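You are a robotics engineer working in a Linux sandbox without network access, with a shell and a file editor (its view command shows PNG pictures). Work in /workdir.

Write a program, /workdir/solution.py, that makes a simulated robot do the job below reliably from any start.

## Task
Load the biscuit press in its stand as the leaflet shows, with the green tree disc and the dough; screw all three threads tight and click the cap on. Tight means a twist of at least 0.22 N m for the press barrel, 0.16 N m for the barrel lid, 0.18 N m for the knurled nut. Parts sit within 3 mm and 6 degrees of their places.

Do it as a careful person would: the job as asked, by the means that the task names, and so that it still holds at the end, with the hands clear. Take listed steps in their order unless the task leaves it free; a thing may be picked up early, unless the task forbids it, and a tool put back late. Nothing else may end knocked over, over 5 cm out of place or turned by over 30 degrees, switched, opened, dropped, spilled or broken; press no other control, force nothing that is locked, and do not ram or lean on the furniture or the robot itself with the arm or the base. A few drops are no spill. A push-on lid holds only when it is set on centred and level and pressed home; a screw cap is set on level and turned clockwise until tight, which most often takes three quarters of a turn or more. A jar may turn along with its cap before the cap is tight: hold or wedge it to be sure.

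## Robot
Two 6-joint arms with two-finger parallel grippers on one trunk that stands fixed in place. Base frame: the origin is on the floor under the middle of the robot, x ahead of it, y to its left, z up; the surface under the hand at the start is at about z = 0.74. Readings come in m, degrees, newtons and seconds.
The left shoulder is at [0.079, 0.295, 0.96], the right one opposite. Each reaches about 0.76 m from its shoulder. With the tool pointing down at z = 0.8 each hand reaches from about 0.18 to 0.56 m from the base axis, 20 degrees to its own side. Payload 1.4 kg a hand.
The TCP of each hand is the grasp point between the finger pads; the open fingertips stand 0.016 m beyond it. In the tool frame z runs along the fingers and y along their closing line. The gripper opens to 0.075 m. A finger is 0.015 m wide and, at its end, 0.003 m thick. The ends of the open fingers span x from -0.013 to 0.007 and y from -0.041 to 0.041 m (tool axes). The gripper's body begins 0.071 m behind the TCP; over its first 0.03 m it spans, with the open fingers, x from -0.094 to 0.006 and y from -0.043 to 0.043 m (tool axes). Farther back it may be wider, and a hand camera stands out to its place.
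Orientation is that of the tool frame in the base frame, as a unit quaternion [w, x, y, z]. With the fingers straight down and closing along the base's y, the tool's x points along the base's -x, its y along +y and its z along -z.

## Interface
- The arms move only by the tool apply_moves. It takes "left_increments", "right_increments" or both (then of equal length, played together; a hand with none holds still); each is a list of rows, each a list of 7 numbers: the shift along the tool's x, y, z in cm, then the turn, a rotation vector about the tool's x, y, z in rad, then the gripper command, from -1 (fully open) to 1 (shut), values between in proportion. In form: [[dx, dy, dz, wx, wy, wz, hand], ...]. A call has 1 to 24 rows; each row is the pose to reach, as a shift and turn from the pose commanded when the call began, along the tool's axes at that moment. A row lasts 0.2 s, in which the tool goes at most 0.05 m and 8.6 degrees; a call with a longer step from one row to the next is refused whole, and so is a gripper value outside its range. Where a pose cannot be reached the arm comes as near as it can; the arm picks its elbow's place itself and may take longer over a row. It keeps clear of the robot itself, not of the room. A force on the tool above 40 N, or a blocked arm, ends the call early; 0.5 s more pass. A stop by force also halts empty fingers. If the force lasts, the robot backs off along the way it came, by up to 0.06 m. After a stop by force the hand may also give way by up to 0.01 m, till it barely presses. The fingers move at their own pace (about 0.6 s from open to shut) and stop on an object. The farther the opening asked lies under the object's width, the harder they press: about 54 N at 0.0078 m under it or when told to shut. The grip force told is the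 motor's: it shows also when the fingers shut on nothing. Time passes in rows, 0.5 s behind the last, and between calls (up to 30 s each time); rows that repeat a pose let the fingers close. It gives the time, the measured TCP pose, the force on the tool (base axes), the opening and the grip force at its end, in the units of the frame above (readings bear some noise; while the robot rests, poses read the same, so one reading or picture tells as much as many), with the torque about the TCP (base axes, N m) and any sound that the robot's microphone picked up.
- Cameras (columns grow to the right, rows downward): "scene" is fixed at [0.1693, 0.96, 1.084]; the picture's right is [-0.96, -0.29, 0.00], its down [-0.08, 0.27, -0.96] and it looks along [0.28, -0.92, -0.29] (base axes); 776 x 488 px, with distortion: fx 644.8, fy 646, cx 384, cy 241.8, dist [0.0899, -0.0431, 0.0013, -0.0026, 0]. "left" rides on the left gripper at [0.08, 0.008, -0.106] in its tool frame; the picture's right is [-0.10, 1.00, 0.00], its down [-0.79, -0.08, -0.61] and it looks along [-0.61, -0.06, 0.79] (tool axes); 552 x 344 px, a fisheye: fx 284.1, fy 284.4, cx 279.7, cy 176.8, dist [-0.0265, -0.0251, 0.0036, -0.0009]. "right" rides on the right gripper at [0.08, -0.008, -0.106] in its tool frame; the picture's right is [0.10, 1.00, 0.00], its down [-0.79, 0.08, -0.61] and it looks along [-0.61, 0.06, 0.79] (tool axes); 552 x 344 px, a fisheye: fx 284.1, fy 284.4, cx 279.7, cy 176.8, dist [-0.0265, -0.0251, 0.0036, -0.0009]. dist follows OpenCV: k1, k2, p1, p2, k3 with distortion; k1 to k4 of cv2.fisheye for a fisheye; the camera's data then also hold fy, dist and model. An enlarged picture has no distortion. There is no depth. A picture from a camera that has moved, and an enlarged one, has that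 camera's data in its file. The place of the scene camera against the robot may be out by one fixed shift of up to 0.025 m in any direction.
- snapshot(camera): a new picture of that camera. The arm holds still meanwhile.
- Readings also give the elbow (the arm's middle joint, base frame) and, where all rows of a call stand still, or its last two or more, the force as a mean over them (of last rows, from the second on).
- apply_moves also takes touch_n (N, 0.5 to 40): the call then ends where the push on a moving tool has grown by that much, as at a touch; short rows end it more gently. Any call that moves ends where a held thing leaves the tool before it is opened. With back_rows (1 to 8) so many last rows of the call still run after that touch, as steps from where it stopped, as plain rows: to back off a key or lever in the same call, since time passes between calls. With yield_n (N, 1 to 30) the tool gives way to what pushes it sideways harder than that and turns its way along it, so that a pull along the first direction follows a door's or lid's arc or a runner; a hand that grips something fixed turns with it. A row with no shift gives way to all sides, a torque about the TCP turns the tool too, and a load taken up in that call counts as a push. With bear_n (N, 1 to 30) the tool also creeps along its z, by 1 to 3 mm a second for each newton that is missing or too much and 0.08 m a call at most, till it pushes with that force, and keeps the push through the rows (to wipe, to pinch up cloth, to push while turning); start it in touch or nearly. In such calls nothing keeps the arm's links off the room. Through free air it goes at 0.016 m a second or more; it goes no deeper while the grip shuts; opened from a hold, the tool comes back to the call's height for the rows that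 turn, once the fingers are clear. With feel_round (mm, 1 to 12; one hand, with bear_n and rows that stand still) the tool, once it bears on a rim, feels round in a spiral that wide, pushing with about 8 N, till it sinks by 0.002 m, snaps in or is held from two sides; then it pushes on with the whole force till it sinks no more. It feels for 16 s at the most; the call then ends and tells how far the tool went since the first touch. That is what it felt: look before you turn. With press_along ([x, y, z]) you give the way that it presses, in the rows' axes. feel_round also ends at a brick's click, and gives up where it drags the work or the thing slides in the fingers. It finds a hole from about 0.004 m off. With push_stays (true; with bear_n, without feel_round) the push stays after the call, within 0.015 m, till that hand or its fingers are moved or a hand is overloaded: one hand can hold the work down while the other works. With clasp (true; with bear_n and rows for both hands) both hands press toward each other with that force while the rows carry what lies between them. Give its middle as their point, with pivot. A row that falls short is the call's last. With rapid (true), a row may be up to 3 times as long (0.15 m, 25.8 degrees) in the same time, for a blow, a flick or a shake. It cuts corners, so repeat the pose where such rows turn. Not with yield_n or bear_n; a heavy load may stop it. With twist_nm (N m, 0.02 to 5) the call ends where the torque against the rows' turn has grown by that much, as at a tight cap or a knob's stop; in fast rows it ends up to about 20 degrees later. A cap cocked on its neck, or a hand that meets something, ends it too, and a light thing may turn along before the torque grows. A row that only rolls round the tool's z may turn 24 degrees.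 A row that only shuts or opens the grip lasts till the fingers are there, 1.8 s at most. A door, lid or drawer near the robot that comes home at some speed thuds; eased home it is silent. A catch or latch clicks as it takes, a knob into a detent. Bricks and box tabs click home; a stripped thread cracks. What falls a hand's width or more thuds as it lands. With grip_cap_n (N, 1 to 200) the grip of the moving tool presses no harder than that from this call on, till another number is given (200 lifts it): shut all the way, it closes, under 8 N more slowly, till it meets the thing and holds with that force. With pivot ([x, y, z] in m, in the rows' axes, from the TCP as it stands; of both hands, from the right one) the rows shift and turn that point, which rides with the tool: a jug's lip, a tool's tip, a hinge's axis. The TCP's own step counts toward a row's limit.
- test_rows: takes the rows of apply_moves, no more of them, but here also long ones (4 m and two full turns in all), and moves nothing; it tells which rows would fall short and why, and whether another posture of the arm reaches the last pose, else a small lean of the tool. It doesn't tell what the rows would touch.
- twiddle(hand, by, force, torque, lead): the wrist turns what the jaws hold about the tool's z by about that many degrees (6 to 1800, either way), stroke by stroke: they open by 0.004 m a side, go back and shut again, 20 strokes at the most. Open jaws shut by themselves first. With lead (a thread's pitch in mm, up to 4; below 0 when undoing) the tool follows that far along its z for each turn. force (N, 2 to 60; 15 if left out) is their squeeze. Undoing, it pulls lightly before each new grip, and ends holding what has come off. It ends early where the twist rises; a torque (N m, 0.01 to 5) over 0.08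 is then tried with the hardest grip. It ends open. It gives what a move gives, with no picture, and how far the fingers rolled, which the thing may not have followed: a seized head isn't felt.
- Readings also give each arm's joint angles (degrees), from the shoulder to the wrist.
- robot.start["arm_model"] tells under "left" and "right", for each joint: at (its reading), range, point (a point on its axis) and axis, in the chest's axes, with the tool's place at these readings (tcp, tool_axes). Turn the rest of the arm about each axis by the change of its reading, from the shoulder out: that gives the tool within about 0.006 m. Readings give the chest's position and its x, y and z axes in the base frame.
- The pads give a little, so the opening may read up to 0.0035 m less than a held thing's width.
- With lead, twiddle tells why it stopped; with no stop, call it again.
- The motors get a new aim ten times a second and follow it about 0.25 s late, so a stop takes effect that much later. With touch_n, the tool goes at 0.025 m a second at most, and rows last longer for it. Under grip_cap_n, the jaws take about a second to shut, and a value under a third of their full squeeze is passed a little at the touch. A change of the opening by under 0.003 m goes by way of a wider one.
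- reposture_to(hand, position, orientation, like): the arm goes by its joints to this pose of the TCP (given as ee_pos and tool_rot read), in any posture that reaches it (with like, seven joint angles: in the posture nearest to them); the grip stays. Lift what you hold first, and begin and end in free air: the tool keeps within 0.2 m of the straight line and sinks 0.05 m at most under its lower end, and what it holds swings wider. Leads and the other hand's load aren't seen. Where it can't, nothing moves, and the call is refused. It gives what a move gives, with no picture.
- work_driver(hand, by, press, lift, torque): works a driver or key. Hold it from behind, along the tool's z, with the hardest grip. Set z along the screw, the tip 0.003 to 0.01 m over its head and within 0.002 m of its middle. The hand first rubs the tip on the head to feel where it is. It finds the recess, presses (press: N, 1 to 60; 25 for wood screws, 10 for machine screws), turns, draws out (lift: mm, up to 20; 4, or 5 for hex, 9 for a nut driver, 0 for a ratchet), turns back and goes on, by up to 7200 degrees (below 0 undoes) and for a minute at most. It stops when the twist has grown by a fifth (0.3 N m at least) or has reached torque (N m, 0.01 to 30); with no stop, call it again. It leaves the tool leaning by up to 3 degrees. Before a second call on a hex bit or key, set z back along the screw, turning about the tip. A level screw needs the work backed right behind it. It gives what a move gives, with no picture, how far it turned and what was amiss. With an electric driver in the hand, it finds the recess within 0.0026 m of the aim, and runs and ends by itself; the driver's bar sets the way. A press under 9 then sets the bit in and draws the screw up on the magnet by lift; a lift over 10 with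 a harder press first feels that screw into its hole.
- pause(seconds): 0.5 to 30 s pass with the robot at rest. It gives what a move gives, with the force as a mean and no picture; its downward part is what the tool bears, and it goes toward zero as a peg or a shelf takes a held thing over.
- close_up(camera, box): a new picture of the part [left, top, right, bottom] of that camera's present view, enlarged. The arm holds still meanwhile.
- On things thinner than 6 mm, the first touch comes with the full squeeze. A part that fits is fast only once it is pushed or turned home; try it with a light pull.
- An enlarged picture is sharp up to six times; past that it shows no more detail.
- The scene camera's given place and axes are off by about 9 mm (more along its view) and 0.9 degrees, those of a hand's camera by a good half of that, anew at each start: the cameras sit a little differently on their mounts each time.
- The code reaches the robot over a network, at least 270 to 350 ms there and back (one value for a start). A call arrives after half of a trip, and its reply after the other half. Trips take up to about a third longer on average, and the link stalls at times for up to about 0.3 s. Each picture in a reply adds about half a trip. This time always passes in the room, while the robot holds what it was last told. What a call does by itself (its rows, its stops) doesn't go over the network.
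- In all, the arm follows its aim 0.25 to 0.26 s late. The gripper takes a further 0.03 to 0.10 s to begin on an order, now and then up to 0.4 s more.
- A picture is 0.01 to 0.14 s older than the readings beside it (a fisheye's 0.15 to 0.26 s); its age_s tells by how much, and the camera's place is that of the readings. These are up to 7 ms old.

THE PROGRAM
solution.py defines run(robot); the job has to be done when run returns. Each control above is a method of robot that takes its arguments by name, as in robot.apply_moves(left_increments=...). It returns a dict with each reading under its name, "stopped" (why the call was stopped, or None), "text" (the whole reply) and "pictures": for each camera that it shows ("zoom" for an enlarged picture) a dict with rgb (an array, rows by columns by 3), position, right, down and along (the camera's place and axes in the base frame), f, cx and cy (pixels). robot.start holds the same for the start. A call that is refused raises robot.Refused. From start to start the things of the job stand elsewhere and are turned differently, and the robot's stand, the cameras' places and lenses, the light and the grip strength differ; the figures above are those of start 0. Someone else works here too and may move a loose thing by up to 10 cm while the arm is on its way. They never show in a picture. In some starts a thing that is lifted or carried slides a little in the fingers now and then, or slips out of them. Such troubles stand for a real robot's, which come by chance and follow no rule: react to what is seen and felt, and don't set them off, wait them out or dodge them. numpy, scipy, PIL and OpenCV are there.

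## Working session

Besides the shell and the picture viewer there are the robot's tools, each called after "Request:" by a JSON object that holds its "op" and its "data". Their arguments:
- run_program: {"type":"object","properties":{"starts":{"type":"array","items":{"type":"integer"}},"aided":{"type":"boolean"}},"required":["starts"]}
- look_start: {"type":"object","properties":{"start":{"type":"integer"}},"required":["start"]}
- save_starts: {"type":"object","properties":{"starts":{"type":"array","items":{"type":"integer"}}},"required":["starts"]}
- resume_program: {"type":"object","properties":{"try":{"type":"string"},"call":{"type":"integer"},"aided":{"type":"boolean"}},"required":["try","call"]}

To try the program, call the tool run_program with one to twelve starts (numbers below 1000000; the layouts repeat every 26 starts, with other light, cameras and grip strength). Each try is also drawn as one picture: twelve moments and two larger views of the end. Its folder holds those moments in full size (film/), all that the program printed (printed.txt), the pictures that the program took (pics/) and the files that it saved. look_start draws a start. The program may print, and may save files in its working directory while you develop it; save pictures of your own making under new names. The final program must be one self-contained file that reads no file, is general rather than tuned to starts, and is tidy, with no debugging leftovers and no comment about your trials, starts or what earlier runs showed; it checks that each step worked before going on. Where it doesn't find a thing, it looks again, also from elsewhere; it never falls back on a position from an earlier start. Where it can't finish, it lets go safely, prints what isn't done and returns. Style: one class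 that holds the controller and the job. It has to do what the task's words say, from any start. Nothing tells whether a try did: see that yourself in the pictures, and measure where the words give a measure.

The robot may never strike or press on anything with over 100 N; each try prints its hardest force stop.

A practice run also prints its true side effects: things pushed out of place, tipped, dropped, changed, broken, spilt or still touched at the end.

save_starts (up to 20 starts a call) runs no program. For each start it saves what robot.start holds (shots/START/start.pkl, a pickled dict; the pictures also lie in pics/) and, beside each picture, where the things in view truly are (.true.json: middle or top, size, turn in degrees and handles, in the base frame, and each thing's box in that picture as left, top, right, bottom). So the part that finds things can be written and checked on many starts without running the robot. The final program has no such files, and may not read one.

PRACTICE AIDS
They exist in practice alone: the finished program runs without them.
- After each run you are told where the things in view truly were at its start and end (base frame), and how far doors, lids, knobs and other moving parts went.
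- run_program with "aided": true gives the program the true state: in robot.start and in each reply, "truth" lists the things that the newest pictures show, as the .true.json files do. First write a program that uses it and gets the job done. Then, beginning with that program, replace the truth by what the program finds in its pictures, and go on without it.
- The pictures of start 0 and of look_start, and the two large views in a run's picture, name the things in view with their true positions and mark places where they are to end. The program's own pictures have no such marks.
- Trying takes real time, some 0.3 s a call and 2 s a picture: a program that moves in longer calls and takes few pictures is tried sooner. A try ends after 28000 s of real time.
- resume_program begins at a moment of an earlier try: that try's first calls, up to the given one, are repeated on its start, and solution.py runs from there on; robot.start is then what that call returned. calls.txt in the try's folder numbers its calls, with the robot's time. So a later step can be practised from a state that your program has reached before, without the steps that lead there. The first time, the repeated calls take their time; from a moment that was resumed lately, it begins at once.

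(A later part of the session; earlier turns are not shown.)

```bash
cd /workdir && cat src/g_finding.py
```

```text
    # -------------------------------------------------------------------------------- finding

    def missing(self):
        return [name for name in ("stand", *PARTS) if name not in self.things]

    def mounted(self):
        return ["stand"] + [name for name in PARTS if self.parent.get(name) == "stand"]

    def overview(self, hand):
        """A wide view from a hand's camera, with the hand itself masked out."""
        rgb = self.picture(hand)["rgb"]
        view = Record(camera=self.pose((hand, "camera")), lens=self.arms[hand].lens)
        gripper = apply(self.pose(hand), np.r_[fingers_mesh(self.opening(hand)).faces, PALM.faces])
        view.clear = (rgb.max(2) > 8) & ~hulls(view, gripper)
        view.hsv = as_hsv(balanced(rgb, view.clear))
        view.free, view.ground = view.clear.copy(), painted(view.hsv, TABLE_PAINT)
        return view

    def in_sight(self, hand, view, point, name):
        """Whether a wide view would show a thing plainly if it stood at this point."""
        local = apply(inv(view.camera), point)
        patch = cv2.getRectSubPix(np.pad(view.clear, 1).astype(np.uint8), (25, 25), tuple(fisheye(local, view.lens)))
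        room = clearance(np.linspace(point, view.camera[:3, 3], 30)[3:], 0, self.obstacles(hand, [name]))
        return norm(local) < 0.8 and patch.all() and room[1:].min() > 5 * MM

    def recognise(self, hand, name, spot, anyhow):
        """Takes a close-up of a spot and tries a thing there in all the ways that it may rest."""
        shot, camera = self.snap(hand, spot, RADIUS[name] + 0.045), self.pose((hand, "camera"))
        eye, best, last = camera[:3, 3], Record(score=-1), self.value.get(name)
        bases = [base for base in ("coaster", "disc rest", "stand") if base in self.things]
        gaps = clearance(spot[None] * [1, 1, 0] + [0, 0, TABLE], 0.03, [(self.pose(b), SOLIDS[b][0]) for b in bases])
        bases = [*np.compress(gaps[1:] < 0, bases)] + ["disc rest"] * (name in ("disc", "heart", "star"))
        floors = {0, *(HEIGHT[base] for base in bases)}
        level = doubts(50 if name == "stand" else 12, 2.5 if bases else 0.3, 0.1, 5)
        # A part that was lost on the way may have come to lean on something.
        lost = name in self.known and name in PARTS
        options = [level] + [doubts(12, 8, 12, 8)] * lost
        for tilt in PAINTS[name].fallen if lost or anyhow else PAINTS[name].tilts:
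            poses = [onto_ray(name, pose, eye, spot) for pose in resting_poses(name, tilt, floors)]
            blockers = self.blockers(shot, name, inv(camera) @ poses[0])
            lines = [outline(MESHES[name], inv(camera) @ pose, shot, blockers, 130) for pose in poses]
            reach = 0.035 * shot.focal / norm(spot - eye)
            votes = [best_swing(line, shot, reach)[1] if len(line.points) else 0 for line in lines]
            for k, doubt in product(np.argsort(votes)[-3:], options):
                self.assume(name, poses[k], doubt)
                fit = self.match(shot, name)
                score = fit.score * wholeness(MESHES[name], fit, shot) - 0.08 * (tilt > 0) - 0.1 * (doubt is not level)
                if score > best.score:
                    best = Record(score=score, pose=poses[k] if doubt is level else camera @ fit.pose, doubt=doubt,
                                  spot=apply(camera @ fit.pose, PAINTS[name].spot))
        self.assume(name, onto_ray(name, best.pose, eye, best.spot), best.doubt)
        if best.score > (0.33 if anyhow else 0.39) and self.observe(shot, name, 0.38):
            self.known.add(name)
            return True
        self.forget(name)
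        self.value[name] = self.value[name] if last is None else last
        return False

    def confirm(self, hand, name):
        """Whether a thing is still seen where it was; if not, it has to be found anew."""
        if not self.look(hand, [name]):
            self.forget(name)
        return name in self.things

    def scan(self, hand, names=tuple(PAINTS), anyhow=False):
        """Looks over the table: finds things that are not yet known, and notices those that have gone.
        With anyhow, it also tries unlikely places and poses."""
        view = self.overview(hand)
        for name in [name for name in names if name in self.things]:
            spot, spots = apply(self.pose(name), PAINTS[name].spot), colour_spots(view, name)
            ray = (spot - view.camera[:3, 3]) / norm(spot - view.camera[:3, 3])
            if (name in self.mounted() or (norm(np.cross(spots - spot, ray), axis=1) < 0.018).any()
                    or not self.in_sight(hand, view, spot, name) or self.confirm(hand, name)):
                explain(view, name, self.pose(name))
        for name in [name for name in names if name not in self.things]:
            spots = colour_spots(view, name, self.likely | anyhow)[:5]
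            spots = [spot for spot in spots if self.in_sight(hand, view, spot, name)]
            if any(self.recognise(hand, name, spot, anyhow) for spot in spots[:3]):
                explain(view, name, self.pose(name))
        if "heart" in self.things and "star" in self.things:
            heart, star = self.middle("heart")[:2], self.middle("star")[:2]
            self.assume("disc rest", shift(*(heart + star) / 2, TABLE) @ turn(Z, heading(heart - star)), np.zeros(6))
        return from_above(view, [painted(view.hsv, TABLE_PAINT)])[0] > 0.5

    def study_fingers(self, hand):
        """Finds how a camera sits on its hand from the fingers' outlines."""
        seen = 0
        for opening, least in ((30, 0.6), (55, 0.6), (20, 0.55), (45, 0.5), (10, 0.45), (35, 0.4)):
            if seen < 2:
                self.set_jaws(hand, opening * MM)
                seen += self.observe(self.snap(hand, apply(self.pose(hand), [0, 0, -0.02]), 0.055), hand, least)
        self.set_jaws(hand, FULL_OPENING)

    def study_stand(self, hand, least):
        """Looks at the stand from several sides; true if it fits ever better, and worse when given a quarter turn."""
        seen = 0
        for tried, style in enumerate(cycle(STAND_VIEWS)):
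            if self.view(hand, self.middle("stand"), *style, ignore=["stand"]):
                shot = self.snap(hand, self.middle("stand"), 0.125 if seen else 0.17)
                seen += self.observe(shot, "stand", least + 0.04 * seen)
                if seen == 4:
                    pose, spread = self.relative((hand, "camera"), "stand")[0], np.diag(doubts(1, 1, 0.3, 0.3) ** 2)
                    fits = [fit_edges(MESHES["stand"], pose @ turn(Z, yaw), spread, shot) for yaw in (0, np.pi / 2)]
                    return fits[0].score > fits[1].score
            if tried > 2 * seen:
                return False

    def calibrate(self, hand):
        """Finds an arm's errors from the stand, starting over from elsewhere if the views do not agree."""
        self.view(hand, np.array([0.47, -0.05 * SIDE[hand], TABLE]), 0.45, 51)
        self.study_fingers(hand)
        before = deepcopy((self.value, self.spread, self.slot, self.things))
        for tried in range(8):
            if "stand" not in self.things:
                self.scan(hand, ["stand"])
            if "stand" in self.things and self.study_stand(hand, 0.38 - 0.01 * tried):
                return
            self.value, self.spread, self.slot, self.things = deepcopy(before)
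            if tried and "stand" in self.things:
                self.forget("stand")
            self.view(hand, np.array([0.48, 0, TABLE]) + self.random.normal(0, [0.06, 0.1, 0]), 0.45, 55)
        raise RuntimeError("the stand was not found")

    def survey(self):
        """Calibrates both arms and maps the table. Whatever seemed to lie at its edge or at the leaflet
        may be a mere likeness, and is looked for anew."""
        for hand in HANDS:
            self.park(OTHER[hand])
            self.calibrate(hand)
            for x, y, distance, elevation in ((0.55, 0.08, 0.48, 51), (0.38, 0.38, 0.42, 63), (0.28, 0.08, 0.42, 63)):
                if self.view(hand, np.array([x, -y * SIDE[hand], TABLE]), distance, elevation):
                    self.bare |= self.scan(hand)
        table = table_cells(self.bare, [self.middle(name) for name in self.things])
        self.bare &= table
        leaflet = leaflet_pose(self.bare)
        beside = clearance(CELLS[:, :, None], 0, [(leaflet, SOLIDS["leaflet"][0])])[..., 1] > MM
        self.likely = inner_cells(table & beside, 0.022)
        for name in self.known - {"stand"}:
            if name in self.things and not self.likely[cells_near(self.middle(name), CELL)].any():
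                self.forget(name)
                self.known.remove(name)
        self.assume("leaflet", leaflet, np.zeros(6))
        for hand in HANDS:
            self.assume(hand + " wall", wall_pose(table, hand), np.zeros(6))

    def search(self):
        """Looks for missing parts: near where they were last and all over the table, in the end up to its edges."""
        for tried in range(20):
            if not self.missing():
                return
            name = self.missing()[0]
            point = self.random.choice(CELLS[self.bare])
            if name in self.known and tried % 10 in (0, 1, 2, 4):
                point = self.value[name][:3, 3] + self.random.normal(0, 0.02 * (tried % 10), 3)
            point = np.clip(point, [0.25, -0.5, TABLE], [0.7, 0.5, TABLE])
            hand = HANDS[int((point[Y] < 0) != (tried % 3 == 2))]
            self.park(OTHER[hand])
            if self.view(hand, point, 0.35, 63 - 15 * (tried % 2), self.random.normal(0, 30) * (tried > 0)):
                self.scan(hand, anyhow=tried >= 10)
        if self.missing():
            raise RuntimeError("not found: " + ", ".join(self.missing()))
```

```bash
cd /workdir && cat src/i_handling.py src/h_moving.py
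```

```text
    # ------------------------------------------------------------------- choosing and taking grips

    @staticmethod
    def grips(name, final):
        """Tool poses in a part's frame, by symmetry and kind of grip, and what each kind costs. Final
        grips can put the part in its place; the others only move or turn it on the table."""
        spec = PARTS[name]
        width, heights, pitches, shallows = spec.width, [spec.grip], spec.pitches, [0]
        sides = np.radians([0, -13, 13, -26, 26] if name == "bar" else [0])
        if not final:
            pitches = np.radians([35, 45, 25, 51, 54, 15, 56, 57.5, 58.5, 0, -15, -30, -45, 68, 80, 90, -60, -75])
            shallows = [0, 4 * MM, 8 * MM]
            if name in TURNING_GRIPS:
                width, *heights = np.array(TURNING_GRIPS[name]) * MM
        rank, height, side, shallow = grid(range(len(pitches)), heights, sides, shallows)
        kinds = grip_pose(side, pitches[rank], np.abs(height)) @ rise(-shallow)
        symmetries, over = turn(Z, np.arange(0, 6.2, spec.period)), rise(HEIGHT[name]) @ turn(X, np.pi)
        kinds[height < 0] = over @ kinds[height < 0]
        if name == "dough":
            symmetries = np.r_[symmetries, symmetries @ over]
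        opening = min(width + 0.022, FULL_OPENING)
        balls, solids = hand_balls(opening), [(np.eye(4), solid) for solid in SOLIDS[name]]
        fits = clearance(carried(kinds, balls), balls[:, 3], solids)[:, 1:].min(1) > MM
        fits &= (shallow < 6 * MM) | (np.abs(pitches[rank]) < 59 * DEG)
        costs = 0.3 * np.minimum(rank, 10) + np.abs(side) + 700 * shallow
        # A hard squeeze would crush the dough, and shoot a part out that is held by the very tips.
        squeezes = np.where((shallow > 0) | (name == "dough"), 4, 200)
        return Record(poses=symmetries[:, None] @ kinds[fits], costs=costs[fits], squeezes=squeezes[fits].tolist(),
                      width=width, opening=opening)

    def rate(self, hand, opening, solids, stages):
        """How cramped each grip is over some stages; infinite where out of reach or in touch."""
        cost = np.where(carried(stages[0], hand_balls(opening)[::5])[..., Z].min(-1) > TABLE, 0, np.inf)
        for tools in stages:
            live = np.isfinite(cost)
            joints = self.joints_for(hand, tools[live])
            room = joint_room(joints)
            added = np.where(room > DEG, np.clip(1 - room / (20 * DEG), 0, 1) ** 2, np.inf)
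            gaps = self.gaps(hand, joints[room > DEG], opening, solids)
            added[room > DEG] += np.where(gaps > 0, 2 * np.clip(1 - gaps / 0.025, 0, 1) ** 2, np.inf).sum(-1)
            added += 8 * np.clip((50 * DEG - joints[:, 2]) / (30 * DEG), 0, 1) ** 2
            added += sum(2 * (np.abs(tools[live] - tool).max((1, 2), initial=0) < 0.1) for tool in self.missed)
            cost[live] += added + 0.1 * ((joints - JOINT_ZEROS)[:, 4:] ** 2).sum(1)
        return cost

    def rate_grips(self, name, pose, grips, lift=0.04):
        """What it costs to take or leave a part at a pose, by hand, symmetry and kind of grip."""
        tools, solids = pose @ grips.poses, self.solids([name])
        return np.array([self.rate(hand, grips.opening, solids, [tools, backed_off(tools), rise(lift) @ tools])
                         for hand in HANDS])

    def choose(self, source, grips, take, put, target=None):
        """The best hand and grips to move a part, from the costs of taking and of leaving it."""
        cost = take.min(1) + put.min(1) + grips.costs
        side, kind = np.unravel_index(cost.argmin(), cost.shape)
        take, put = (grips.poses[costs[side, :, kind].argmin(), kind] for costs in (take, put))
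        elbow = self.joints_for(HANDS[side], source @ take)[2] if cost.min() < np.inf else 0
        return Record(cost=cost.min(), hand=HANDS[side], grips=grips, take=take, put=put, target=target, elbow=elbow,
                      squeeze=grips.squeezes[kind])

    def plan(self, name, source):
        """A plan to bring a part from a pose to its place."""
        spec, grips = PARTS[name], self.grips(name, True)
        place = self.pose("stand") @ turn(Z, spec.yaw) @ rise(spec.gates[-1].end + 2 * MM)
        put = self.rate_grips(name, place, grips, spec.gates[0].mouth - spec.gates[-1].end + 0.012)
        return self.choose(source, grips, self.rate_grips(name, source, grips), put)

    def free_places(self, name):
        """Level poses on bare table with room around for a part, in no order."""
        points = CELLS[inner_cells(self.bare, RADIUS[name] + 0.02)]
        nearest = np.minimum(*(norm((points - shoulder(hand))[:, :2], axis=1) for hand in HANDS))
        room = clearance(points[:, None], 0, self.solids([name]))[:, 1:].min(1)
        points = self.random.permutation(points[(nearest > 0.25) & (nearest < 0.55) & (room > 0.08)])
        return shift(*points.T) @ turn(Z, self.random.uniform(0, TURN, len(points)))

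    def plan_stopover(self, name):
        """A plan to set a part down where it can be gripped anew: for its place or, if it has to be turned
        further, for one more stopover."""
        source, grips, spots = self.pose(name), self.grips(name, False), self.free_places(name)
        ways = [(np.eye(4),) * 2]
        if lean(source) > 40 * DEG and name in HALFWAY:
            ways += [(source,) * 2, tipped(np.radians(HALFWAY[name]))]
        places, rests = np.concatenate([[spots[k::3][:36] @ grounded(name, pose) for pose in way]
                                        for k, way in enumerate(ways)], 1)
        puts = np.array([self.rate_grips(name, rise(2 * MM) @ place, grips) for place in places])
        onward, stops = np.array([self.plan(name, rest).cost for rest in rests]), puts.min(2)
        onward = np.minimum(onward, ((stops[:, None] + stops + grips.costs).min((2, 3)) + onward).min(1) + 5)
        take = self.rate_grips(name, source, grips)
        return min((self.choose(source, grips, take, put + cost, place) for put, cost, place in zip(puts, onward, places)),
                   key=lambda plan: plan.cost)

    def plan_drag(self, name):
        """A plan to slide a low part over the table, to where there is room and reach to grip it."""
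        pose, solids, best = self.pose(name), self.solids([name]), Record(cost=np.inf, elbow=0)
        height, behind = np.array(DRAG_POINTS[name]) * MM
        tools = shift(*apply(pose, [0, 0, height])) @ touch_poses(range(-30, 61, 10), (-90, 0, 90))
        starts = {hand: self.rate(hand, 0, solids, [tools, backed_off(tools)]) for hand in HANDS}
        rim, grips = apply(pose, MESHES[name].edges[::7, 0]), self.grips(name, False)
        room = min(5 * MM, clearance(rim, 0, solids)[1:].min() - MM)
        for length, direction in product((0.04, 0.07), np.arange(0, 360, 20) * DEG):
            ways = shift(*np.outer([np.cos(direction), np.sin(direction), 0], [length / 2, length]))
            if (clearance(rim + ways[:, None, :3, 3], 0, solids)[:, 1:].min() < room
                    or norm((CELLS[self.bare] - (ways[1] @ pose)[:3, 3])[:, :2], axis=1).min() > 0.015):
                continue
            onward = min(self.rate(hand, grips.opening, solids, [ways[1] @ pose @ grips.poses[:, ::3]]).min()
                         for hand in HANDS)
            for hand in HANDS:
                k = np.argsort(starts[hand])[:30]
                half, whole = ways[:, None] @ tools[k]
                cost = 3 * onward + starts[hand][k] + self.rate(hand, 0, solids, [half, whole, backed_off(whole)])
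                if cost.min() < best.cost:
                    tool = shift(*ways[1, :3, 3] * -behind / length) @ tools[k[cost.argmin()]]
                    best = Record(cost=cost.min(), hand=hand, touch=inv(pose) @ tool, way=ways[1],
                                  elbow=self.joints_for(hand, tool)[2])
        return best

    def plan_unjam(self):
        """A plan to slide the disc, which stands aslant in the ring, up onto the rim where it can be gripped.
        Until its high edge is over the rim, a touch near the low edge levers that up."""
        pose, solids = self.pose("disc"), self.solids(["disc", "ring", "stand"])
        uphill = -pose[:3, Z] * [1, 1, 0] / np.sin(lean(pose))
        way, ahead = apply(self.pose("ring"), [0, 0, HEIGHT["ring"]]) + 0.022 * uphill - pose[:3, 3], 4 * MM
        if way @ uphill > 0.015:
            way, ahead = 0.01 * uphill, -0.013
        point = apply(pose, [0, 0, 6 * MM]) + ahead * (uphill + [0, 0, np.tan(lean(pose))])
        tools = shift(*point) @ touch_poses((20, 30, 40), [0]) @ shift(-FINGER_FRONT * MM, 0, 0)
        costs = {hand: self.rate(hand, 0, solids, [tools, backed_off(tools)]) - lean(tools) for hand in HANDS}
        hand = min(HANDS, key=lambda side: costs[side].min())
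        return Record(hand=hand, touch=inv(pose) @ tools[costs[hand].argmin()], way=shift(*way))

    def drag(self, name, plan):
        """Slides a part with the shut fingertips. It has to be looked for afterwards."""
        hand = plan.hand
        self.park(OTHER[hand])
        self.set_jaws(hand, 0)
        self.go(hand, backed_off(self.pose(name) @ plan.touch))
        if self.confirm(hand, name):
            tool = self.pose(name) @ plan.touch
            self.glide(hand, rise(0.022) @ tool)
            self.settle(hand, hand, rise(0.016) @ tool, 2 * MM)
            self.glide(hand, rise(-6 * MM) @ tool, 3 * MM)
            self.drive(hand, self.joints_for(hand, rise(np.array([-5, -3, -1]) * MM) @ tool), push=[1, 2, 3])
            self.glide(hand, plan.way @ tool, 5 * MM, push=3)
            self.glide(hand, rise(0.025) @ self.pose(hand))
            self.value[name] = plan.way @ self.pose(name)
            self.forget(name)
        self.let_go(hand)

    def grip(self, name, plan, squeeze):
        hand, width = plan.hand, plan.grips.width
        self.park(OTHER[hand])
        self.go(hand, backed_off(self.pose(name) @ plan.take))
        for _ in range(2):
            if not self.confirm(hand, name):
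                raise RuntimeError(f"the {name} is not where it was")
            self.set_jaws(hand, plan.grips.opening)
            self.glide(hand, backed_off(self.pose(name) @ plan.take, 0.3))
            if self.look(hand, [name]):
                break
            self.glide(hand, backed_off(self.pose(name) @ plan.take))
        self.glide(hand, backed_off(self.pose(name) @ plan.take, 0.2))
        self.settle(hand, hand, self.pose(name) @ plan.take, 1.6 * MM, 0.9)
        for _ in range(3) if name == "disc" else ():
            # The disc's lower half has to stay free, so the fingertips' height matters.
            if not self.look(hand, [name]) or self.off(hand, self.pose(name) @ plan.take, 3) < 1.8 * MM:
                break
            self.settle(hand, hand, self.pose(name) @ plan.take, 1.7 * MM, 3)
        self.set_jaws(hand, 0, squeeze)
        if abs(self.opening(hand) - width + MM) > 5 * MM:
            self.missed.append(self.pose(name) @ plan.take)
            self.forget(name)
            raise RuntimeError(f"the fingers missed the {name}")

    def pick(self, name, plan):
        hand = plan.hand
        self.grip(name, plan, plan.squeeze)
        miss = as_step(inv(self.pose(hand) @ PAD) @ self.pose(name) @ plan.take @ PAD) * [1, 0, 1, 0, 1, 0]
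        self.assume(name, PAD @ as_pose(miss) @ inv(plan.put @ PAD), doubts(0.7, 1, 1, 1), hand)
        self.lift(name, 0.04)

    def on_press(self, name):
        return norm((self.pose(name) - self.pose("stand"))[:2, 3]) < 0.03

    def lift(self, name, least):
        """Raises a held part by at least so much, and clear of the press if it is on it."""
        way = max(least, (PARTS[name].gates[0].mouth + 0.025 - self.height(name)) * self.on_press(name))
        self.glide(self.parent[name], rise(way) @ self.pose(self.parent[name]), 8 * MM)

    def check_hold(self, name):
        """Sees how a part sits in the fingers by now."""
        for doubt in (SLIDE, 3 * SLIDE):
            self.loosen(name, doubt)
            if self.look(self.parent[name], [name]):
                return

    def let_go(self, hand):
        self.set_jaws(hand, self.opening(hand) + 0.018)
        self.glide(hand, backed_off(self.pose(hand)))
        self.set_jaws(hand, FULL_OPENING)

    def set_down(self, name, place):
        hand = self.parent[name]
        self.go(hand, rise(0.04) @ place @ inv(self.value[name]))
        self.check_hold(name)
        self.glide(hand, rise(0.012) @ place @ inv(self.value[name]), trust=0.8)
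        self.glide(hand, rise(-1.5 * MM) @ place @ inv(self.value[name]), 3 * MM)
        self.assume(name, place, doubts(4, 0.3, 0.1, 10))
        if lean(place) > 10 * DEG:
            self.forget(name)
        self.let_go(hand)

    def put_aside(self, hand):
        """Sets what a hand holds down on a free place nearby: upright if it can, else as it is held."""
        for name in self.held(hand):
            spots, opening = self.free_places(name)[:300], self.opening(hand) + 0.018
            places = np.r_[spots, spots @ grounded(name, self.pose(name))]
            tools = places @ inv(self.value[name])
            cost = self.rate(hand, opening, self.obstacles(hand), [rise(3 * MM) @ tools, backed_off(tools)])
            cost += 3 * norm((places - self.pose(name))[:, :3, 3], axis=1) + np.repeat([0, 20], len(spots))
            self.set_down(name, places[cost.argmin()])

    def fetch(self, name):
        """Takes a part up with a grip that can put it in its place."""
        for _ in range(10):
            self.search()
            hand = HANDS[int(self.middle(name)[Y] < 0)]
            self.park(OTHER[hand])
            if self.view(hand, self.middle(name), 0.3, 50, ignore=[name]):
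                self.confirm(hand, name)
                self.scan(hand)
                self.search()
            plan = self.plan(name, self.pose(name))
            if plan.elbow < STRETCHED:
                plan = min(plan, self.plan_stopover(name), key=lambda option: option.cost)
            if plan.elbow < STRETCHED and name in DRAG_POINTS and lean(self.pose(name)) < 40 * DEG:
                slide = self.plan_drag(name)
                if slide.elbow > plan.elbow + 5 * DEG:
                    self.drag(name, slide)
                    continue
            if plan.cost == np.inf:
                # What cannot be gripped may be a mere likeness.
                self.likely &= ~cells_near(self.middle(name), 0.05)
                self.forget(name)
                break
            self.pick(name, plan)
            if plan.target is None:
                return
            self.set_down(name, plan.target)
        raise RuntimeError(f"no grip on the {name} can bring it to its place")

    # --------------------------------------------------------------------------------- moving

    def send(self, hand, aims, **options):
        """Sends the tool through these commanded poses; false if the call was stopped on the way."""
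        arm, poses = self.arms[hand], []
        for start, end in zip([arm.command, *aims], aims):
            poses += straight(start, end, 0.045, 8.4 * DEG)
        for first in range(0, len(poses), 24):
            batch = np.array(poses[first:first + 24])
            moves = inv(arm.command) @ batch
            rows = np.c_[100 * moves[:, :3, 3], as_step(moves)[:, 3:], [arm.jaw] * len(batch)]
            self.take_in(self.robot.apply_moves(**{hand + "_increments": rows.round(6).tolist()}, **options))
            self.loosen((hand, "play"), PLAY * np.array([1.2, 0.3, 0.3, 0.3, 1, 1]))
            arm.command = batch[-1]
            stopped = self.reply["stopped"] or "out of reach" in self.reply["text"]
            for side in HANDS if stopped else ():
                self.arms[side].command = self.read_tool(side)
            for name in self.held(hand):
                if self.opening(hand) < 3 * MM or "left the tool" in self.reply["text"]:
                    self.forget(name)
                    raise RuntimeError(f"the {name} slipped out of the fingers")
            if stopped:
                return False
        return True

    def set_jaws(self, hand, opening, squeeze=200):
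        self.arms[hand].jaw = float(np.clip(1 - 2 * opening / FULL_OPENING, -1, 1))
        self.send(hand, [self.arms[hand].command], grip_cap_n=squeeze)

    def drive(self, hand, path, trust=0, push=0, leads=None, **options):
        """Follows a row of joint readings, each joint led by as much as its friction holds it back.
        In free air a share (trust) of the miss at the end is made up for in the moves that follow."""
        arm = self.arms[hand]
        friction = FRICTION + FRICTION_BY_LOAD * np.abs(joint_loads(hand, path, ARM_WEIGHTS))
        if leads is None:
            lead, leads = (solve_joints(hand, arm.command) - arm.joints) / friction[0], []
            for step in np.diff(np.r_[[arm.joints], path], axis=0):
                lead = np.clip(lead + step / (0.05 * DEG), -1, 1)
                leads.append(lead)
        strain = joint_loads(hand, path, [(6, PAD, 1)]) * np.reshape(push, (-1, 1)) / STIFFNESS
        done = self.send(hand, frames(hand, path + friction * leads + strain)[6], **options)
        if done and np.ptp(path[-8:, 0]) > BACKLASH:
            arm.joints[0] = solve_joints(hand, self.read_tool(hand))[0] - BACKLASH * leads[-1][0]
        miss = as_step(inv(frames(hand, path[-1])[6]) @ frames(hand, arm.joints)[6])
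        if done and norm(miss[:3]) < 0.02:
            arm.command = arm.command @ as_pose(miss * np.repeat([trust, min(trust, 0.3)], 3))
        return done

    def glide(self, hand, goal, pace=0.012, **options):
        """Moves the tool straight to a true pose, or as far as it reaches, by about so much each row.
        A stretched arm goes more slowly."""
        elbow = min(self.arms[hand].joints[2], self.joints_for(hand, goal)[2])
        pace = min(pace, np.interp(elbow, [STRETCHED, 65 * DEG], [3 * MM, pace]))
        poses = np.array(straight(self.pose(hand), goal, pace, 5 * pace))
        path = np.r_[[self.arms[hand].joints], self.joints_for(hand, poses)]
        return self.drive(hand, eased(path[path[:, 2] >= min(path[0, 2], 24 * DEG)]), **options)

    def off(self, name, goal, upward=0.55):
        """How far a thing is from a pose, with this weight on its height."""
        return norm((goal - self.pose(name))[:3, 3] * [1, 1, upward])

    def settle(self, hand, name, goal, within=1.1 * MM, upward=0.55):
        """Lowers the free tool until it, or the thing that it holds, rests at a true pose; false if something
        holds it up. As every joint comes from the same side each time, its friction acts alike and is made up for."""
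        arm, tool, heights = self.arms[hand], goal @ inv(self.pose(name)) @ self.pose(hand), []
        high, low = self.joints_for(hand, rise(np.array([6 * MM, 0])) @ tool)
        shares, trusts = np.array([0.5, 1, 1, 0.85, 0.65, 0.45, 0.28, 0.14, 0.05, 0])[:, None], (0.9, 0.6, 0.5, 0.5)
        path = low + shares * np.copysign(np.maximum(np.abs(high - low), 0.2 * DEG), high - low)
        for trust in trusts:
            if self.off(name, goal, upward) < within:
                return True
            path[0] = (arm.joints + path[1]) / 2
            self.drive(hand, path, trust, leads=(2 * shares - 1) * np.sign(high - low))
            heights.append((self.pose(name) - goal)[Z, 3])
        if min(heights) < 1.5 * MM:
            return True
        arm.command = rise(-np.dot(trusts, heights)) @ arm.command
        return False

    def held(self, hand):
        return [name for name in self.things if self.parent[name] == hand]

    def solids(self, ignore=()):
        known = [name for name in self.things if name not in ignore]
        return [(self.pose(name), solid) for name in known for solid in SOLIDS[name]] + ROBOT_BODY

    def obstacles(self, hand, ignore=(), margin=0):
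        """The solids in a hand's way: the things, and the other arm with a margin round it."""
        other = arm_solids(self.true_frames(OTHER[hand], self.arms[OTHER[hand]].joints), self.opening(OTHER[hand]))
        other = [(pose, solid + margin * np.array([1, 1, -1, 1, 1])) for pose, solid in other]
        return self.solids([*ignore, *self.held(hand)]) + other

    def gaps(self, hand, joints, opening=FULL_OPENING, solids=None):
        """For each posture, the gaps that the arm and its load leave to the table and the obstacles."""
        balls = hand_balls(opening)
        # The robot keeps its gripper, where it reads it to be, some way off its own body.
        spare = clearance(carried(frames(hand, joints)[6], balls), balls[:, 3] + 0.014 * (balls[:, X] < 0.02), ROBOT_BODY)
        if solids is None:
            # A part that has not been found could stand anywhere.
            solids = self.obstacles(hand) + [(rise(TABLE), post(2000, 0, 135))] * bool(self.missing())
            for name in self.held(hand):
                points = apply(self.value[name], MESHES[name].edges[::14, 0])
                balls = np.r_[balls, np.c_[points, np.zeros(len(points))]]
        return np.c_[arm_gaps(self.true_frames(hand, joints), balls, solids), spare[:, 1:].min(1)]

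    def route(self, hand, stops):
        """Rows of joint readings through some postures, each row short enough for the arm."""
        path = [stops[0]]
        for start, end in zip(stops, stops[1:]):
            tools = frames(hand, np.linspace(start, end, 9))[6]
            rates = 8 * as_step(inv(tools[:-1]) @ tools[1:])
            rows = max(norm(rates[:, :3], axis=1).max() / 0.03, norm(rates[:, 3:], axis=1).max() / (5.8 * DEG),
                       abs(end[1] - start[1]) / (2.5 * DEG) * (max(start[1], end[1]) > 58 * DEG))
            path += list(np.linspace(start, end, int(rows) + 2)[1:])

    def travel(self, hand, goal):
        """Goes through free air to a posture; false if there is no way."""
        start = self.arms[hand].joints
        up, back = np.array([0, -1, 0, 1, 0, 0]) * DEG, np.array([0, -2, 1.3, 0.7, 0, 0]) * DEG
        detours = [[]] + [vias for lift in (6 * up, 6 * back, 14 * up, 14 * back, 26 * up)
                          for vias in ([start + lift], [goal + lift], [start + lift, goal + lift])]
        detours += [[np.r_[start[0], PARKED[1:]], np.r_[goal[0], PARKED[1:]]]]
        detours += [[(start + goal) / 2 + 12 * back + self.random.normal(0, 20 * DEG, 6)] for _ in range(30)]
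        opening, best = self.opening(hand), (np.inf, None)
        ends = self.gaps(hand, np.array([start, goal]), opening)
        for tried, vias in enumerate(detours):
            path = self.route(hand, [start, *(np.clip(via, *JOINT_LIMITS) for via in vias), goal])
            fine = np.linspace(path[:-1], path[1:], 2, endpoint=False, axis=1).reshape(-1, 6)
            gained = np.arange(len(fine))[:, None] * 1.5 * MM
            wanted = np.minimum(np.minimum(ends[0] + gained, ends[1] + gained[::-1]) - 3 * MM, 0.03)
            gaps = self.gaps(hand, fine, opening)
            lack = max((wanted - gaps).max(), 0)
            if (gaps > np.minimum(wanted - 3 * MM, 5 * MM)).all() and lack < best[0]:
                best = lack, path
            if best[0] <= tried * 0.5 * MM:
                break
        return best[1] is not None and self.drive(hand, eased(best[1]), 0.3)

    def go(self, hand, tool):
        joints = self.joints_for(hand, tool)
        if joint_room(joints) < 0 or not self.travel(hand, joints):
            raise RuntimeError(f"the {hand} hand found no free way")

    def park(self, hand):
        if np.abs(self.arms[hand].joints - PARKED).max() > 3 * DEG:
            self.travel(hand, PARKED)
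```

```bash
cd /workdir && cat src/j_job.py
```

```text
    # ------------------------------------------------------------------- putting parts in place

    def watch(self, hand, point, elevation=25):
        """Sets a hand's camera to see a point from the side while the other hand works there."""
        views = self.viewpoints(hand, point, [0.3, 0.36, 0.42, 0.48], [8, 18, 28, 40, 55], self.mounted())
        working = heading(self.pose(OTHER[hand])[:, Z])
        cost = (np.cos(views.azimuth - working) ** 2 + np.abs(views.elevation - elevation * DEG) + views.blocked
                + 4 * np.abs(views.distance - 0.37) + self.random.uniform(0, 0.2, len(views.joints)))
        return any(self.travel(hand, views.joints[k]) for k in np.argsort(cost)[:3])

    def height(self, name):
        return self.pose(name)[Z, 3] - self.pose("stand")[Z, 3]

    def above(self, gate, height, name):
        """The pose of a held part on the axis of a gate, this high above the table. It is upright, but where
        there is room and the arm would be stretched, it tips a little."""
        axis, stand, hold = self.pose(gate.guide), self.pose("stand"), self.value[name]
        point = apply(axis, [0, 0, (height - self.height(gate.guide)) / axis[Z, Z]])
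        room = height > gate.mouth + 0.02 or (name in ("bar", "nut") and gate.guide == "plunger")
        tools = (shift(*point) @ turn(Z, heading(stand[:, X]) + PARTS[name].yaw) @ inv(hold)
                 @ PAD @ turn(Y, -np.arange(9 if room else 1) * DEG) @ inv(PAD))
        return tools[np.minimum(self.joints_for(self.parent[name], tools)[:, 2], 48 * DEG).argmax()] @ hold

    def inspect(self, name, guide, hands):
        """Looks at a part and its guide, and counts the cameras that saw both. The clearer view goes first."""
        shots = [self.snap(hand, self.pose(name)[:3, 3], 0.09) for hand in hands]
        for shot in shots:
            shot.guided = any([self.observe(shot, other) for other in dict.fromkeys(["stand", guide])])
        shots.sort(key=lambda shot: -self.match(shot, name).score)
        return sum(self.observe(shot, name) and shot.guided for shot in shots)

    def lowest(self, name):
        """How low a held part may go before the fingertips come near the rim of what takes it."""
        tips = apply(inv(self.value[name]), np.array([[FINGER_FRONT, 0, FINGER[-1, 0]]]) * MM)
        rim = PARTS[name].gates[0]
        return 0 if rim.guide == "plunger" else rim.mouth + {"dough": 4, "disc": 0}.get(name, 2) * MM - tips[0, Z]

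    def align(self, name, gate, aside):
        """Lines a held part up just above a gate, but for an offset."""
        hand, rounds = self.parent[name], 0
        # Seen along the fingers, the squeezed dough is out of shape.
        cameras = [OTHER[hand]] if name == "dough" else [hand, OTHER[hand]]
        for tried in range(8):
            if self.inspect(name, gate.guide, cameras) < (1 if tried else len(cameras)):
                self.loosen(name, SLIDE)
                self.loosen("stand", doubts(15, 0, 0, 4) * (tried - rounds))
                self.watch(OTHER[hand], self.pose(name)[:3, 3])
                self.look(OTHER[hand], ["stand"], self.middle("stand"), 0.17)
                continue
            goal = shift(*aside, 0) @ self.above(gate, max(gate.mouth + 3 * MM, self.lowest(name)), name)
            if self.off(name, goal) < (1 + 0.2 * rounds) * MM or rounds > 3:
                return
            if not self.settle(hand, name, goal):
                self.glide(hand, rise(8 * MM) @ self.pose(hand), 4 * MM)
                self.loosen(name, 2 * SLIDE)
                continue
            rounds += 1
        raise RuntimeError(f"the {name} was not seen over its place")

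    def lower(self, name, gate):
        """Lowers a held part through a gate, bit by bit, rubbing round where it catches; true if it ends
        deep enough and on the axis."""
        hand, end = self.parent[name], max(gate.end, self.lowest(name))
        hold = inv(self.above(gate, self.height(name), name)) @ self.pose(hand)
        angles, radii = np.arange(14) * np.pi / 4, np.r_[0, 0.5, [1] * 10, 0.5, 0]
        for height in steps(self.height(name), end, 0.012):
            if not self.glide(hand, self.above(gate, height, name) @ hold, 4 * MM):
                return False
            if self.height(name) > height + 2.5 * MM:
                rub = shift(*1.4 * MM * radii * [np.cos(angles), np.sin(angles)], -MM)
                tool = self.above(gate, self.height(name), name) @ hold
                self.drive(hand, self.joints_for(hand, rub @ tool), push=1.2 * radii)
            if self.height(name) > height + 3 * MM:
                return False
        if name == "disc":
            # Let go off the middle, it would tip on the ring's chamfer and jam.
            self.inspect(name, gate.guide, HANDS)
        return self.off(name, self.above(gate, end, name), 0) < {"disc": 1.8, "dough": 4}.get(name, 2.8) * MM

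    def insert(self, name):
        hand, gates = self.parent[name], PARTS[name].gates
        self.go(hand, self.above(gates[0], gates[0].mouth + 0.025, name) @ inv(self.value[name]))
        self.watch(OTHER[hand], self.pose(name)[:3, 3] - [0, 0, 0.02])
        self.loosen(name, SLIDE)
        self.snapped = False
        for gate in gates:
            for tried in range(4):
                self.align(name, gate, self.random.normal(0, 0.4 * MM * tried, 2))
                if self.lower(name, gate):
                    break
                self.glide(hand, rise(gate.mouth + 9 * MM - self.height(name)) @ self.pose(hand), 6 * MM)
                self.loosen(name, SLIDE / 2)
                self.loosen((hand, "play"), np.full(6, BACKLASH))
            else:
                raise RuntimeError(f"the {name} catches on the {gate.guide}")

    # ------------------------------------------------------------------------ making parts fast

    def orbit(self, hand, tool, angles, lead=0):
        """Joint readings that swing the tool from a pose round the press, sinking with a thread."""
        axis = shift(*self.pose("stand")[:3, 3])
        return self.joints_for(hand, rise(angles / TURN * lead) @ axis @ turn(Z, angles) @ inv(axis) @ tool)

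    def swung(self, work):
        return wrap(heading(self.pose(work.hand)[:, Y]) - heading(work.tool[:, Y]))

    def twist(self, hand):
        """The torque that resists a clockwise turn round the press."""
        lever = (self.pose(hand) - self.pose("stand"))[:3, 3]
        return self.reply[hand + "_ft_torque"][Z] + np.cross(lever, self.reply[hand + "_force"])[Z]

    def swing_room(self, work):
        """The least and the greatest angle by which the tool can swing round the press."""
        hand, angles = work.hand, np.arange(-100, 101, 5) * DEG
        joints = self.orbit(hand, work.tool, angles)
        gaps = self.gaps(hand, joints, work.width + 0.014, self.obstacles(hand, self.mounted()[1:], 0.02)).min(-1)
        shut = angles[(joint_room(joints) < 3 * DEG) | (gaps < 0.012) | (np.abs(np.cos(joints[:, 4])) > 0.72)]
        free = (angles > shut[shut < 0].max(initial=-np.pi)) & (angles < shut[shut > 0].min(initial=np.pi))
        free &= joints[:, 2] > min(STRETCHED, joints[free, 2].max() - 14 * DEG)
        return angles[free].min(), angles[free].max()

    def screw(self, name):
        """Screws a part tight that is held on the start of its thread."""
        hand, spec = self.parent[name], PARTS[name]
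        tool, start = self.pose(hand), spec.gates[-1].end
        work = Record(name=name, hand=hand, tool=tool, azimuth=heading(tool[:, Z]), pitch=np.pi - lean(tool),
                      grip=spec.grip + MM, width=spec.width, idle=[0.1], left=(start - spec.seat) / spec.lead * TURN)
        self.assume(name, rise(start), doubts(0.7, 0.7, 1), "stand")
        self.stroke(work, self.swing_room(work)[0])
        if name == "lid":
            work.pitch, work.grip, work.width = 59 * DEG, -MM, 54.7 * MM  # its neck would slip, its rim does not
        if name == "nut":
            self.clamp(work, "bar")
        else:
            self.run_down(work)

    def run_down(self, work, spare=-np.inf):
        """Turns a part clockwise, stroke by stroke, until it is tight or only a spare angle is left to turn."""
        name, push, down = work.name, 5, False
        for stroke in range(40):
            if work.left < spare:
                return
            grip = grip_pose(work.azimuth, work.pitch, self.height(name) + work.grip)
            work.tool = shift(*self.pose("stand")[:3, 3]) @ grip
            if stroke % 3 == 0 and np.ptp(self.swing_room(work)) < 40 * DEG:
                self.watch(OTHER[work.hand], self.middle(name))
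            end, start = self.swing_room(work)
            self.regrip(work, min(start, (start + end) / 2 + 15 * DEG) if down else start)
            if not down:
                free = self.stroke(work, end)
                if not free or stroke % 2 == 0:
                    self.look(OTHER[work.hand], ["stand", name], self.middle("barrel"), 0.115)
                down = not free and self.height(name) < PARTS[name].seat + 1.5 * MM
            if down and self.swung(work) - end > min(24 * DEG, (start - end) / 2):
                if self.tighten(work, end, push):
                    return
                push, down = push + 2, False
            if push > 13:
                break
        raise RuntimeError(f"the {name} does not come tight")

    def regrip(self, work, angle):
        """Lets go of a part on the press, swings to an angle a little higher up and grips it again."""
        hand = work.hand
        self.set_jaws(hand, work.width + 0.014)
        start = self.swung(work)
        swing = eased(np.r_[start, steps(start, angle, 7.3 * DEG)][:, None])[:, 0]
        heights = np.r_[2, 6, [9] * len(swing), 7.5, 5, 3, 1.4, 0.4, 0] * MM
        heights[:2] = np.maximum(heights[:2], (self.pose(hand) - work.tool)[Z, 3])
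        path = self.orbit(hand, rise(heights) @ work.tool, np.r_[start, start, swing, [angle] * 6])
        self.drive(hand, path, 0.4)
        self.settle(hand, hand, self.true_frames(hand, path[-1])[6], (1.3 if work.left < LAST_STROKE else 3.2) * MM, 1)
        self.set_jaws(hand, 0)
        if abs(self.opening(hand) - work.width + MM) > 5 * MM:
            raise RuntimeError(f"the fingers lost their hold on the {work.name}")

    def stroke(self, work, end):
        """Turns a part toward an angle with a light push, and slowly where little of its thread is left;
        true if it turned freely, and then the twist is noted as that of idle turning."""
        hand, spec, start = work.hand, PARTS[work.name], self.swung(work)
        most, pace = (np.inf, 4 * DEG) if work.left < LAST_STROKE else (work.left - 45 * DEG, 7.3 * DEG)
        angles = steps(start, start - np.clip(min(start - end, most), 5 * DEG, 120 * DEG), pace)
        path = self.orbit(hand, rise(-start / TURN * spec.lead) @ work.tool, angles, spec.lead)
        free = self.drive(hand, path, push=np.minimum(1.5 * np.arange(1, len(path) + 1), 3), twist_nm=0.2)
        turned = start - self.swung(work)
        if free:
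            work.idle.append(self.twist(hand))
            self.drive(hand, path[[-1, -1]], push=[1, -0.5])
        work.left -= turned
        sunk = min(turned / TURN * spec.lead, self.height(work.name) - spec.seat)
        self.value[work.name] = self.value[work.name] @ rise(-sunk)
        self.loosen(work.name, doubts(0.3, 0.5, 0.5))
        self.loosen("stand", doubts(0.7, 0, 0, 1 if free else 4))
        return free

    def tighten(self, work, end, push):
        """Winds the twist up in small steps, well past that of idle turning; false if the part still turns."""
        hand, start, idle = work.hand, self.swung(work), np.median(work.idle)
        for count, angle in enumerate(steps(start, max(end, start - 24 * DEG), 2.1 * DEG)):
            pushes = np.minimum(push, [2.5 + 5 * count, 5 + 5 * count])
            self.drive(hand, self.orbit(hand, work.tool, angle + np.array([DEG, 0])), push=pushes)
            if self.twist(hand) > idle + 0.42:
                break
        tight = self.twist(hand) > idle + 0.32
        back = np.linspace(angle, self.swung(work), 4)[[1, 2, 3, 3]]
        self.drive(hand, self.orbit(hand, work.tool, back), push=np.array([1, 0.7, 0.3, -0.1]) * push)
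        self.loosen("stand", doubts(1.5, 0, 0, 4))
        return tight

    def clamp(self, work, name):
        """Screws the nut down on a part that has to point the right way, and turns that part right just before
        the last stroke. Later it is too late: turning either of them back would loosen the lid."""
        hand = work.hand
        work.grip += 0.7 * MM
        self.run_down(work, LAST_STROKE)
        self.let_go(hand)
        self.square(name)
        self.park(OTHER[hand])
        self.go(hand, backed_off(work.tool))
        self.watch(OTHER[hand], self.middle(work.name))
        self.glide(hand, rise(0.012) @ work.tool)
        self.look(hand, ["stand", work.name], self.middle(work.name), 0.09)
        self.run_down(work)
        self.let_go(hand)
        if abs(self.skew(name)) > 6 * DEG:
            self.faults.append(f"the {name} is clamped askew")

    def skew(self, name):
        """Looks by how much a part has to be turned on its seat."""
        spec = PARTS[name]
        if not self.sits(name, spec.seat):
            print(f"It cannot be seen which way the {name} points.")
            self.assume(name, rise(spec.seat) @ turn(Z, spec.yaw), doubts(1, 1.5, 1, 5), "stand")
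        return wrap(spec.yaw - heading(self.value[name][:, X]), spec.period)

    def square(self, name):
        """Turns a part on its seat until it points the right way."""
        grips = self.grips(name, True)
        for tried in range(4):
            angle, pose = self.skew(name) + NUT_DRAG, self.pose(name)
            if abs(angle) < (2.4 + 0.4 * tried) * DEG:
                return
            cost = self.rate_grips(name, pose, grips, 0) + self.rate_grips(name, pose @ turn(Z, angle), grips, 0)
            plan = self.choose(pose, grips, cost, cost)
            if plan.cost == np.inf:
                return
            try:
                self.grip(name, plan, 2)  # so light a grip slips before the lid can come loose
                self.drive(plan.hand, self.orbit(plan.hand, self.pose(plan.hand), steps(0, angle, 2 * DEG)))
            except RuntimeError as trouble:
                print(f"Trying again: {trouble}.")
            self.withdraw()

    def steady(self, hand):
        """Grips the rod just above the nut, so that a push on the cap does not squash the dough."""
        azimuth, pitch = grid(np.arange(0, 360, 6) * DEG, np.array([56, 64, 72, 80, 88]) * DEG)
        grips = grip_pose(azimuth, pitch, 0.143)
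        tools = self.pose("stand") @ grips
        cost = self.rate(hand, 0.024, self.obstacles(hand, ["plunger", "nut", "lid"]), [tools, tools @ rise(-0.05)])
        if cost.min() == np.inf:
            return False
        self.set_jaws(hand, 0.024)
        if not self.travel(hand, self.joints_for(hand, tools[cost.argmin()] @ rise(-0.05))):
            return False
        self.look(hand, ["plunger", "lid", "nut"], self.middle("nut"), 0.07)
        self.glide(hand, rise(5 * MM) @ self.pose("stand") @ grips[cost.argmin()])
        self.settle(hand, hand, self.pose("stand") @ grips[cost.argmin()])
        self.glide(hand, rise(-6 * MM) @ self.pose("stand") @ grips[cost.argmin()], 3 * MM)
        self.set_jaws(hand, 0)
        return True

    def click(self, name):
        """Presses a part down ever harder until it snaps on."""
        hand = self.parent[name]
        self.steady(OTHER[hand])
        tool = self.pose(hand)
        for push in range(3, 22, 3):
            tool[Z, 3] = self.pose(hand)[Z, 3]
            self.drive(hand, self.joints_for(hand, np.array([tool] * 3)), push=push - np.arange(3)[::-1])
            if self.snapped:
                break
        self.drive(hand, self.joints_for(hand, np.array([tool] * 3)), push=np.linspace(push, 0, 4)[1:])
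        if not self.snapped:
            raise RuntimeError(f"the {name} did not click")

    # ---------------------------------------------------------------------- the steps of the job

    def sits(self, name, height):
        """Whether a part is seen on the press at this height. If not, it counts as loose again."""
        place = rise(height) @ turn(Z, PARTS[name].yaw)
        middle = apply(self.pose("stand") @ place, [0, 0, HEIGHT[name] / 2])
        for tried in range(3):
            for hand in HANDS if tried else ():
                self.watch(hand, middle, 25 + 20 * (height < 0.02))
            doubt = doubts(0.8, 1.5, 1.5, 3) * (1 + tried)
            self.assume(name, place, doubt, "stand")
            shots = [self.snap(hand, middle, 0.1) for hand in HANDS]
            for shot, other in product(shots, [other for other in self.mounted() if other != name]):
                self.observe(shot, other)
            if name in MISHAPS:
                self.assume_best(name, [place, *MISHAPS[name]], doubt, shots)
            seen = any([self.observe(shot, name) for shot in shots])
            miss = np.abs(as_step(inv(place) @ self.value[name]))
            if seen and (miss < doubts(4, 2.7, 5, 181)).all():
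                return True
        self.attach(name, None, doubts(1, 1, 1))
        if not seen:
            self.forget(name)
        return False

    def assume_best(self, name, places, doubt, shots):
        """Puts a part at that one of some places on the stand which best fits the shots."""
        scores = []
        for place in places:
            self.assume(name, place, doubts(1.5, 1, 3), "stand")
            scores.append(sum(self.match(shot, name).score for shot in shots))
        self.assume(name, places[np.argmax(scores)], doubt, "stand")

    def mount(self, name):
        """One attempt to bring a part to its place and make it fast."""
        spec = PARTS[name]
        self.fetch(name)
        self.insert(name)
        if spec.lead:
            self.screw(name)
        if name == "cap":
            self.click(name)
        self.attach(name, "stand", doubts(1, 1.5, 1))
        self.withdraw()
        if not self.sits(name, spec.seat):
            if not spec.lead and name != "cap":
                raise RuntimeError(f"the {name} has not settled in its place")
            print(f"The {name} was felt to be fast, but it is not seen in its place.")
            self.assume(name, rise(spec.seat), doubts(1, 1.5, 1), "stand")
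        if name == "bar":
            self.square(name)

    def withdraw(self):
        """Brings both hands away from the work, the upper one first; a part that is held stays in the hand."""
        for hand in sorted(HANDS, key=lambda side: -self.pose(side)[Z, 3]):
            if self.held(hand):
                self.lift(self.held(hand)[0], 0)
            elif self.arms[hand].jaw > -1:
                self.let_go(hand)

    def take_stock(self, name):
        """Finds how a part lies that was lost over the press, and frees it if it has jammed; true if it fell
        into its place and needs no more work."""
        spec = PARTS[name]
        for _ in range(3):
            if name not in self.known or not self.on_press(name):
                break
            if name not in self.things and self.sits(name, spec.gates[-1].end if spec.lead else spec.seat):
                if not spec.lead and name != "cap":
                    return True
                self.attach(name, None, doubts(1, 1, 1))
            if name != "disc" or name not in self.things or lean(self.pose(name)) < 8 * DEG:
                break
            self.drag(name, self.plan_unjam())
        return False

    def step(self, name):
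        """Mounts a part, starting over from wherever it is after a mishap."""
        self.missed = []
        for _ in range(7):
            try:
                if not self.take_stock(name):
                    self.mount(name)
                return
            except (RuntimeError, ValueError, self.robot.Refused) as trouble:
                if name in self.mounted():
                    raise
                print(f"Trying again: {trouble}.")
                self.retire()
        raise RuntimeError(f"the {name} could not be put in its place")

    def retire(self):
        """Sets down whatever is still held and brings both hands clear."""
        self.withdraw()
        for hand in sorted(HANDS, key=self.held):
            self.put_aside(hand)
            self.park(hand)

    def load(self):
        undone = list(PARTS)
        try:
            self.survey()
            while undone:
                self.step(undone[0])
                undone.pop(0)
        except Exception as trouble:
            self.faults.append(f"{trouble}, so that {', '.join(undone)} could not be mounted")
        try:
            self.retire()
        except Exception as trouble:
            self.faults.append(f"{trouble}, so that the hands are not clear")
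        if self.faults:
            print(f"Not done: {'; '.join(self.faults)}.")
        else:
            print("The press is loaded, its three threads are tight and the cap has clicked on.")


def run(robot):
    PressLoader(robot).load()
```

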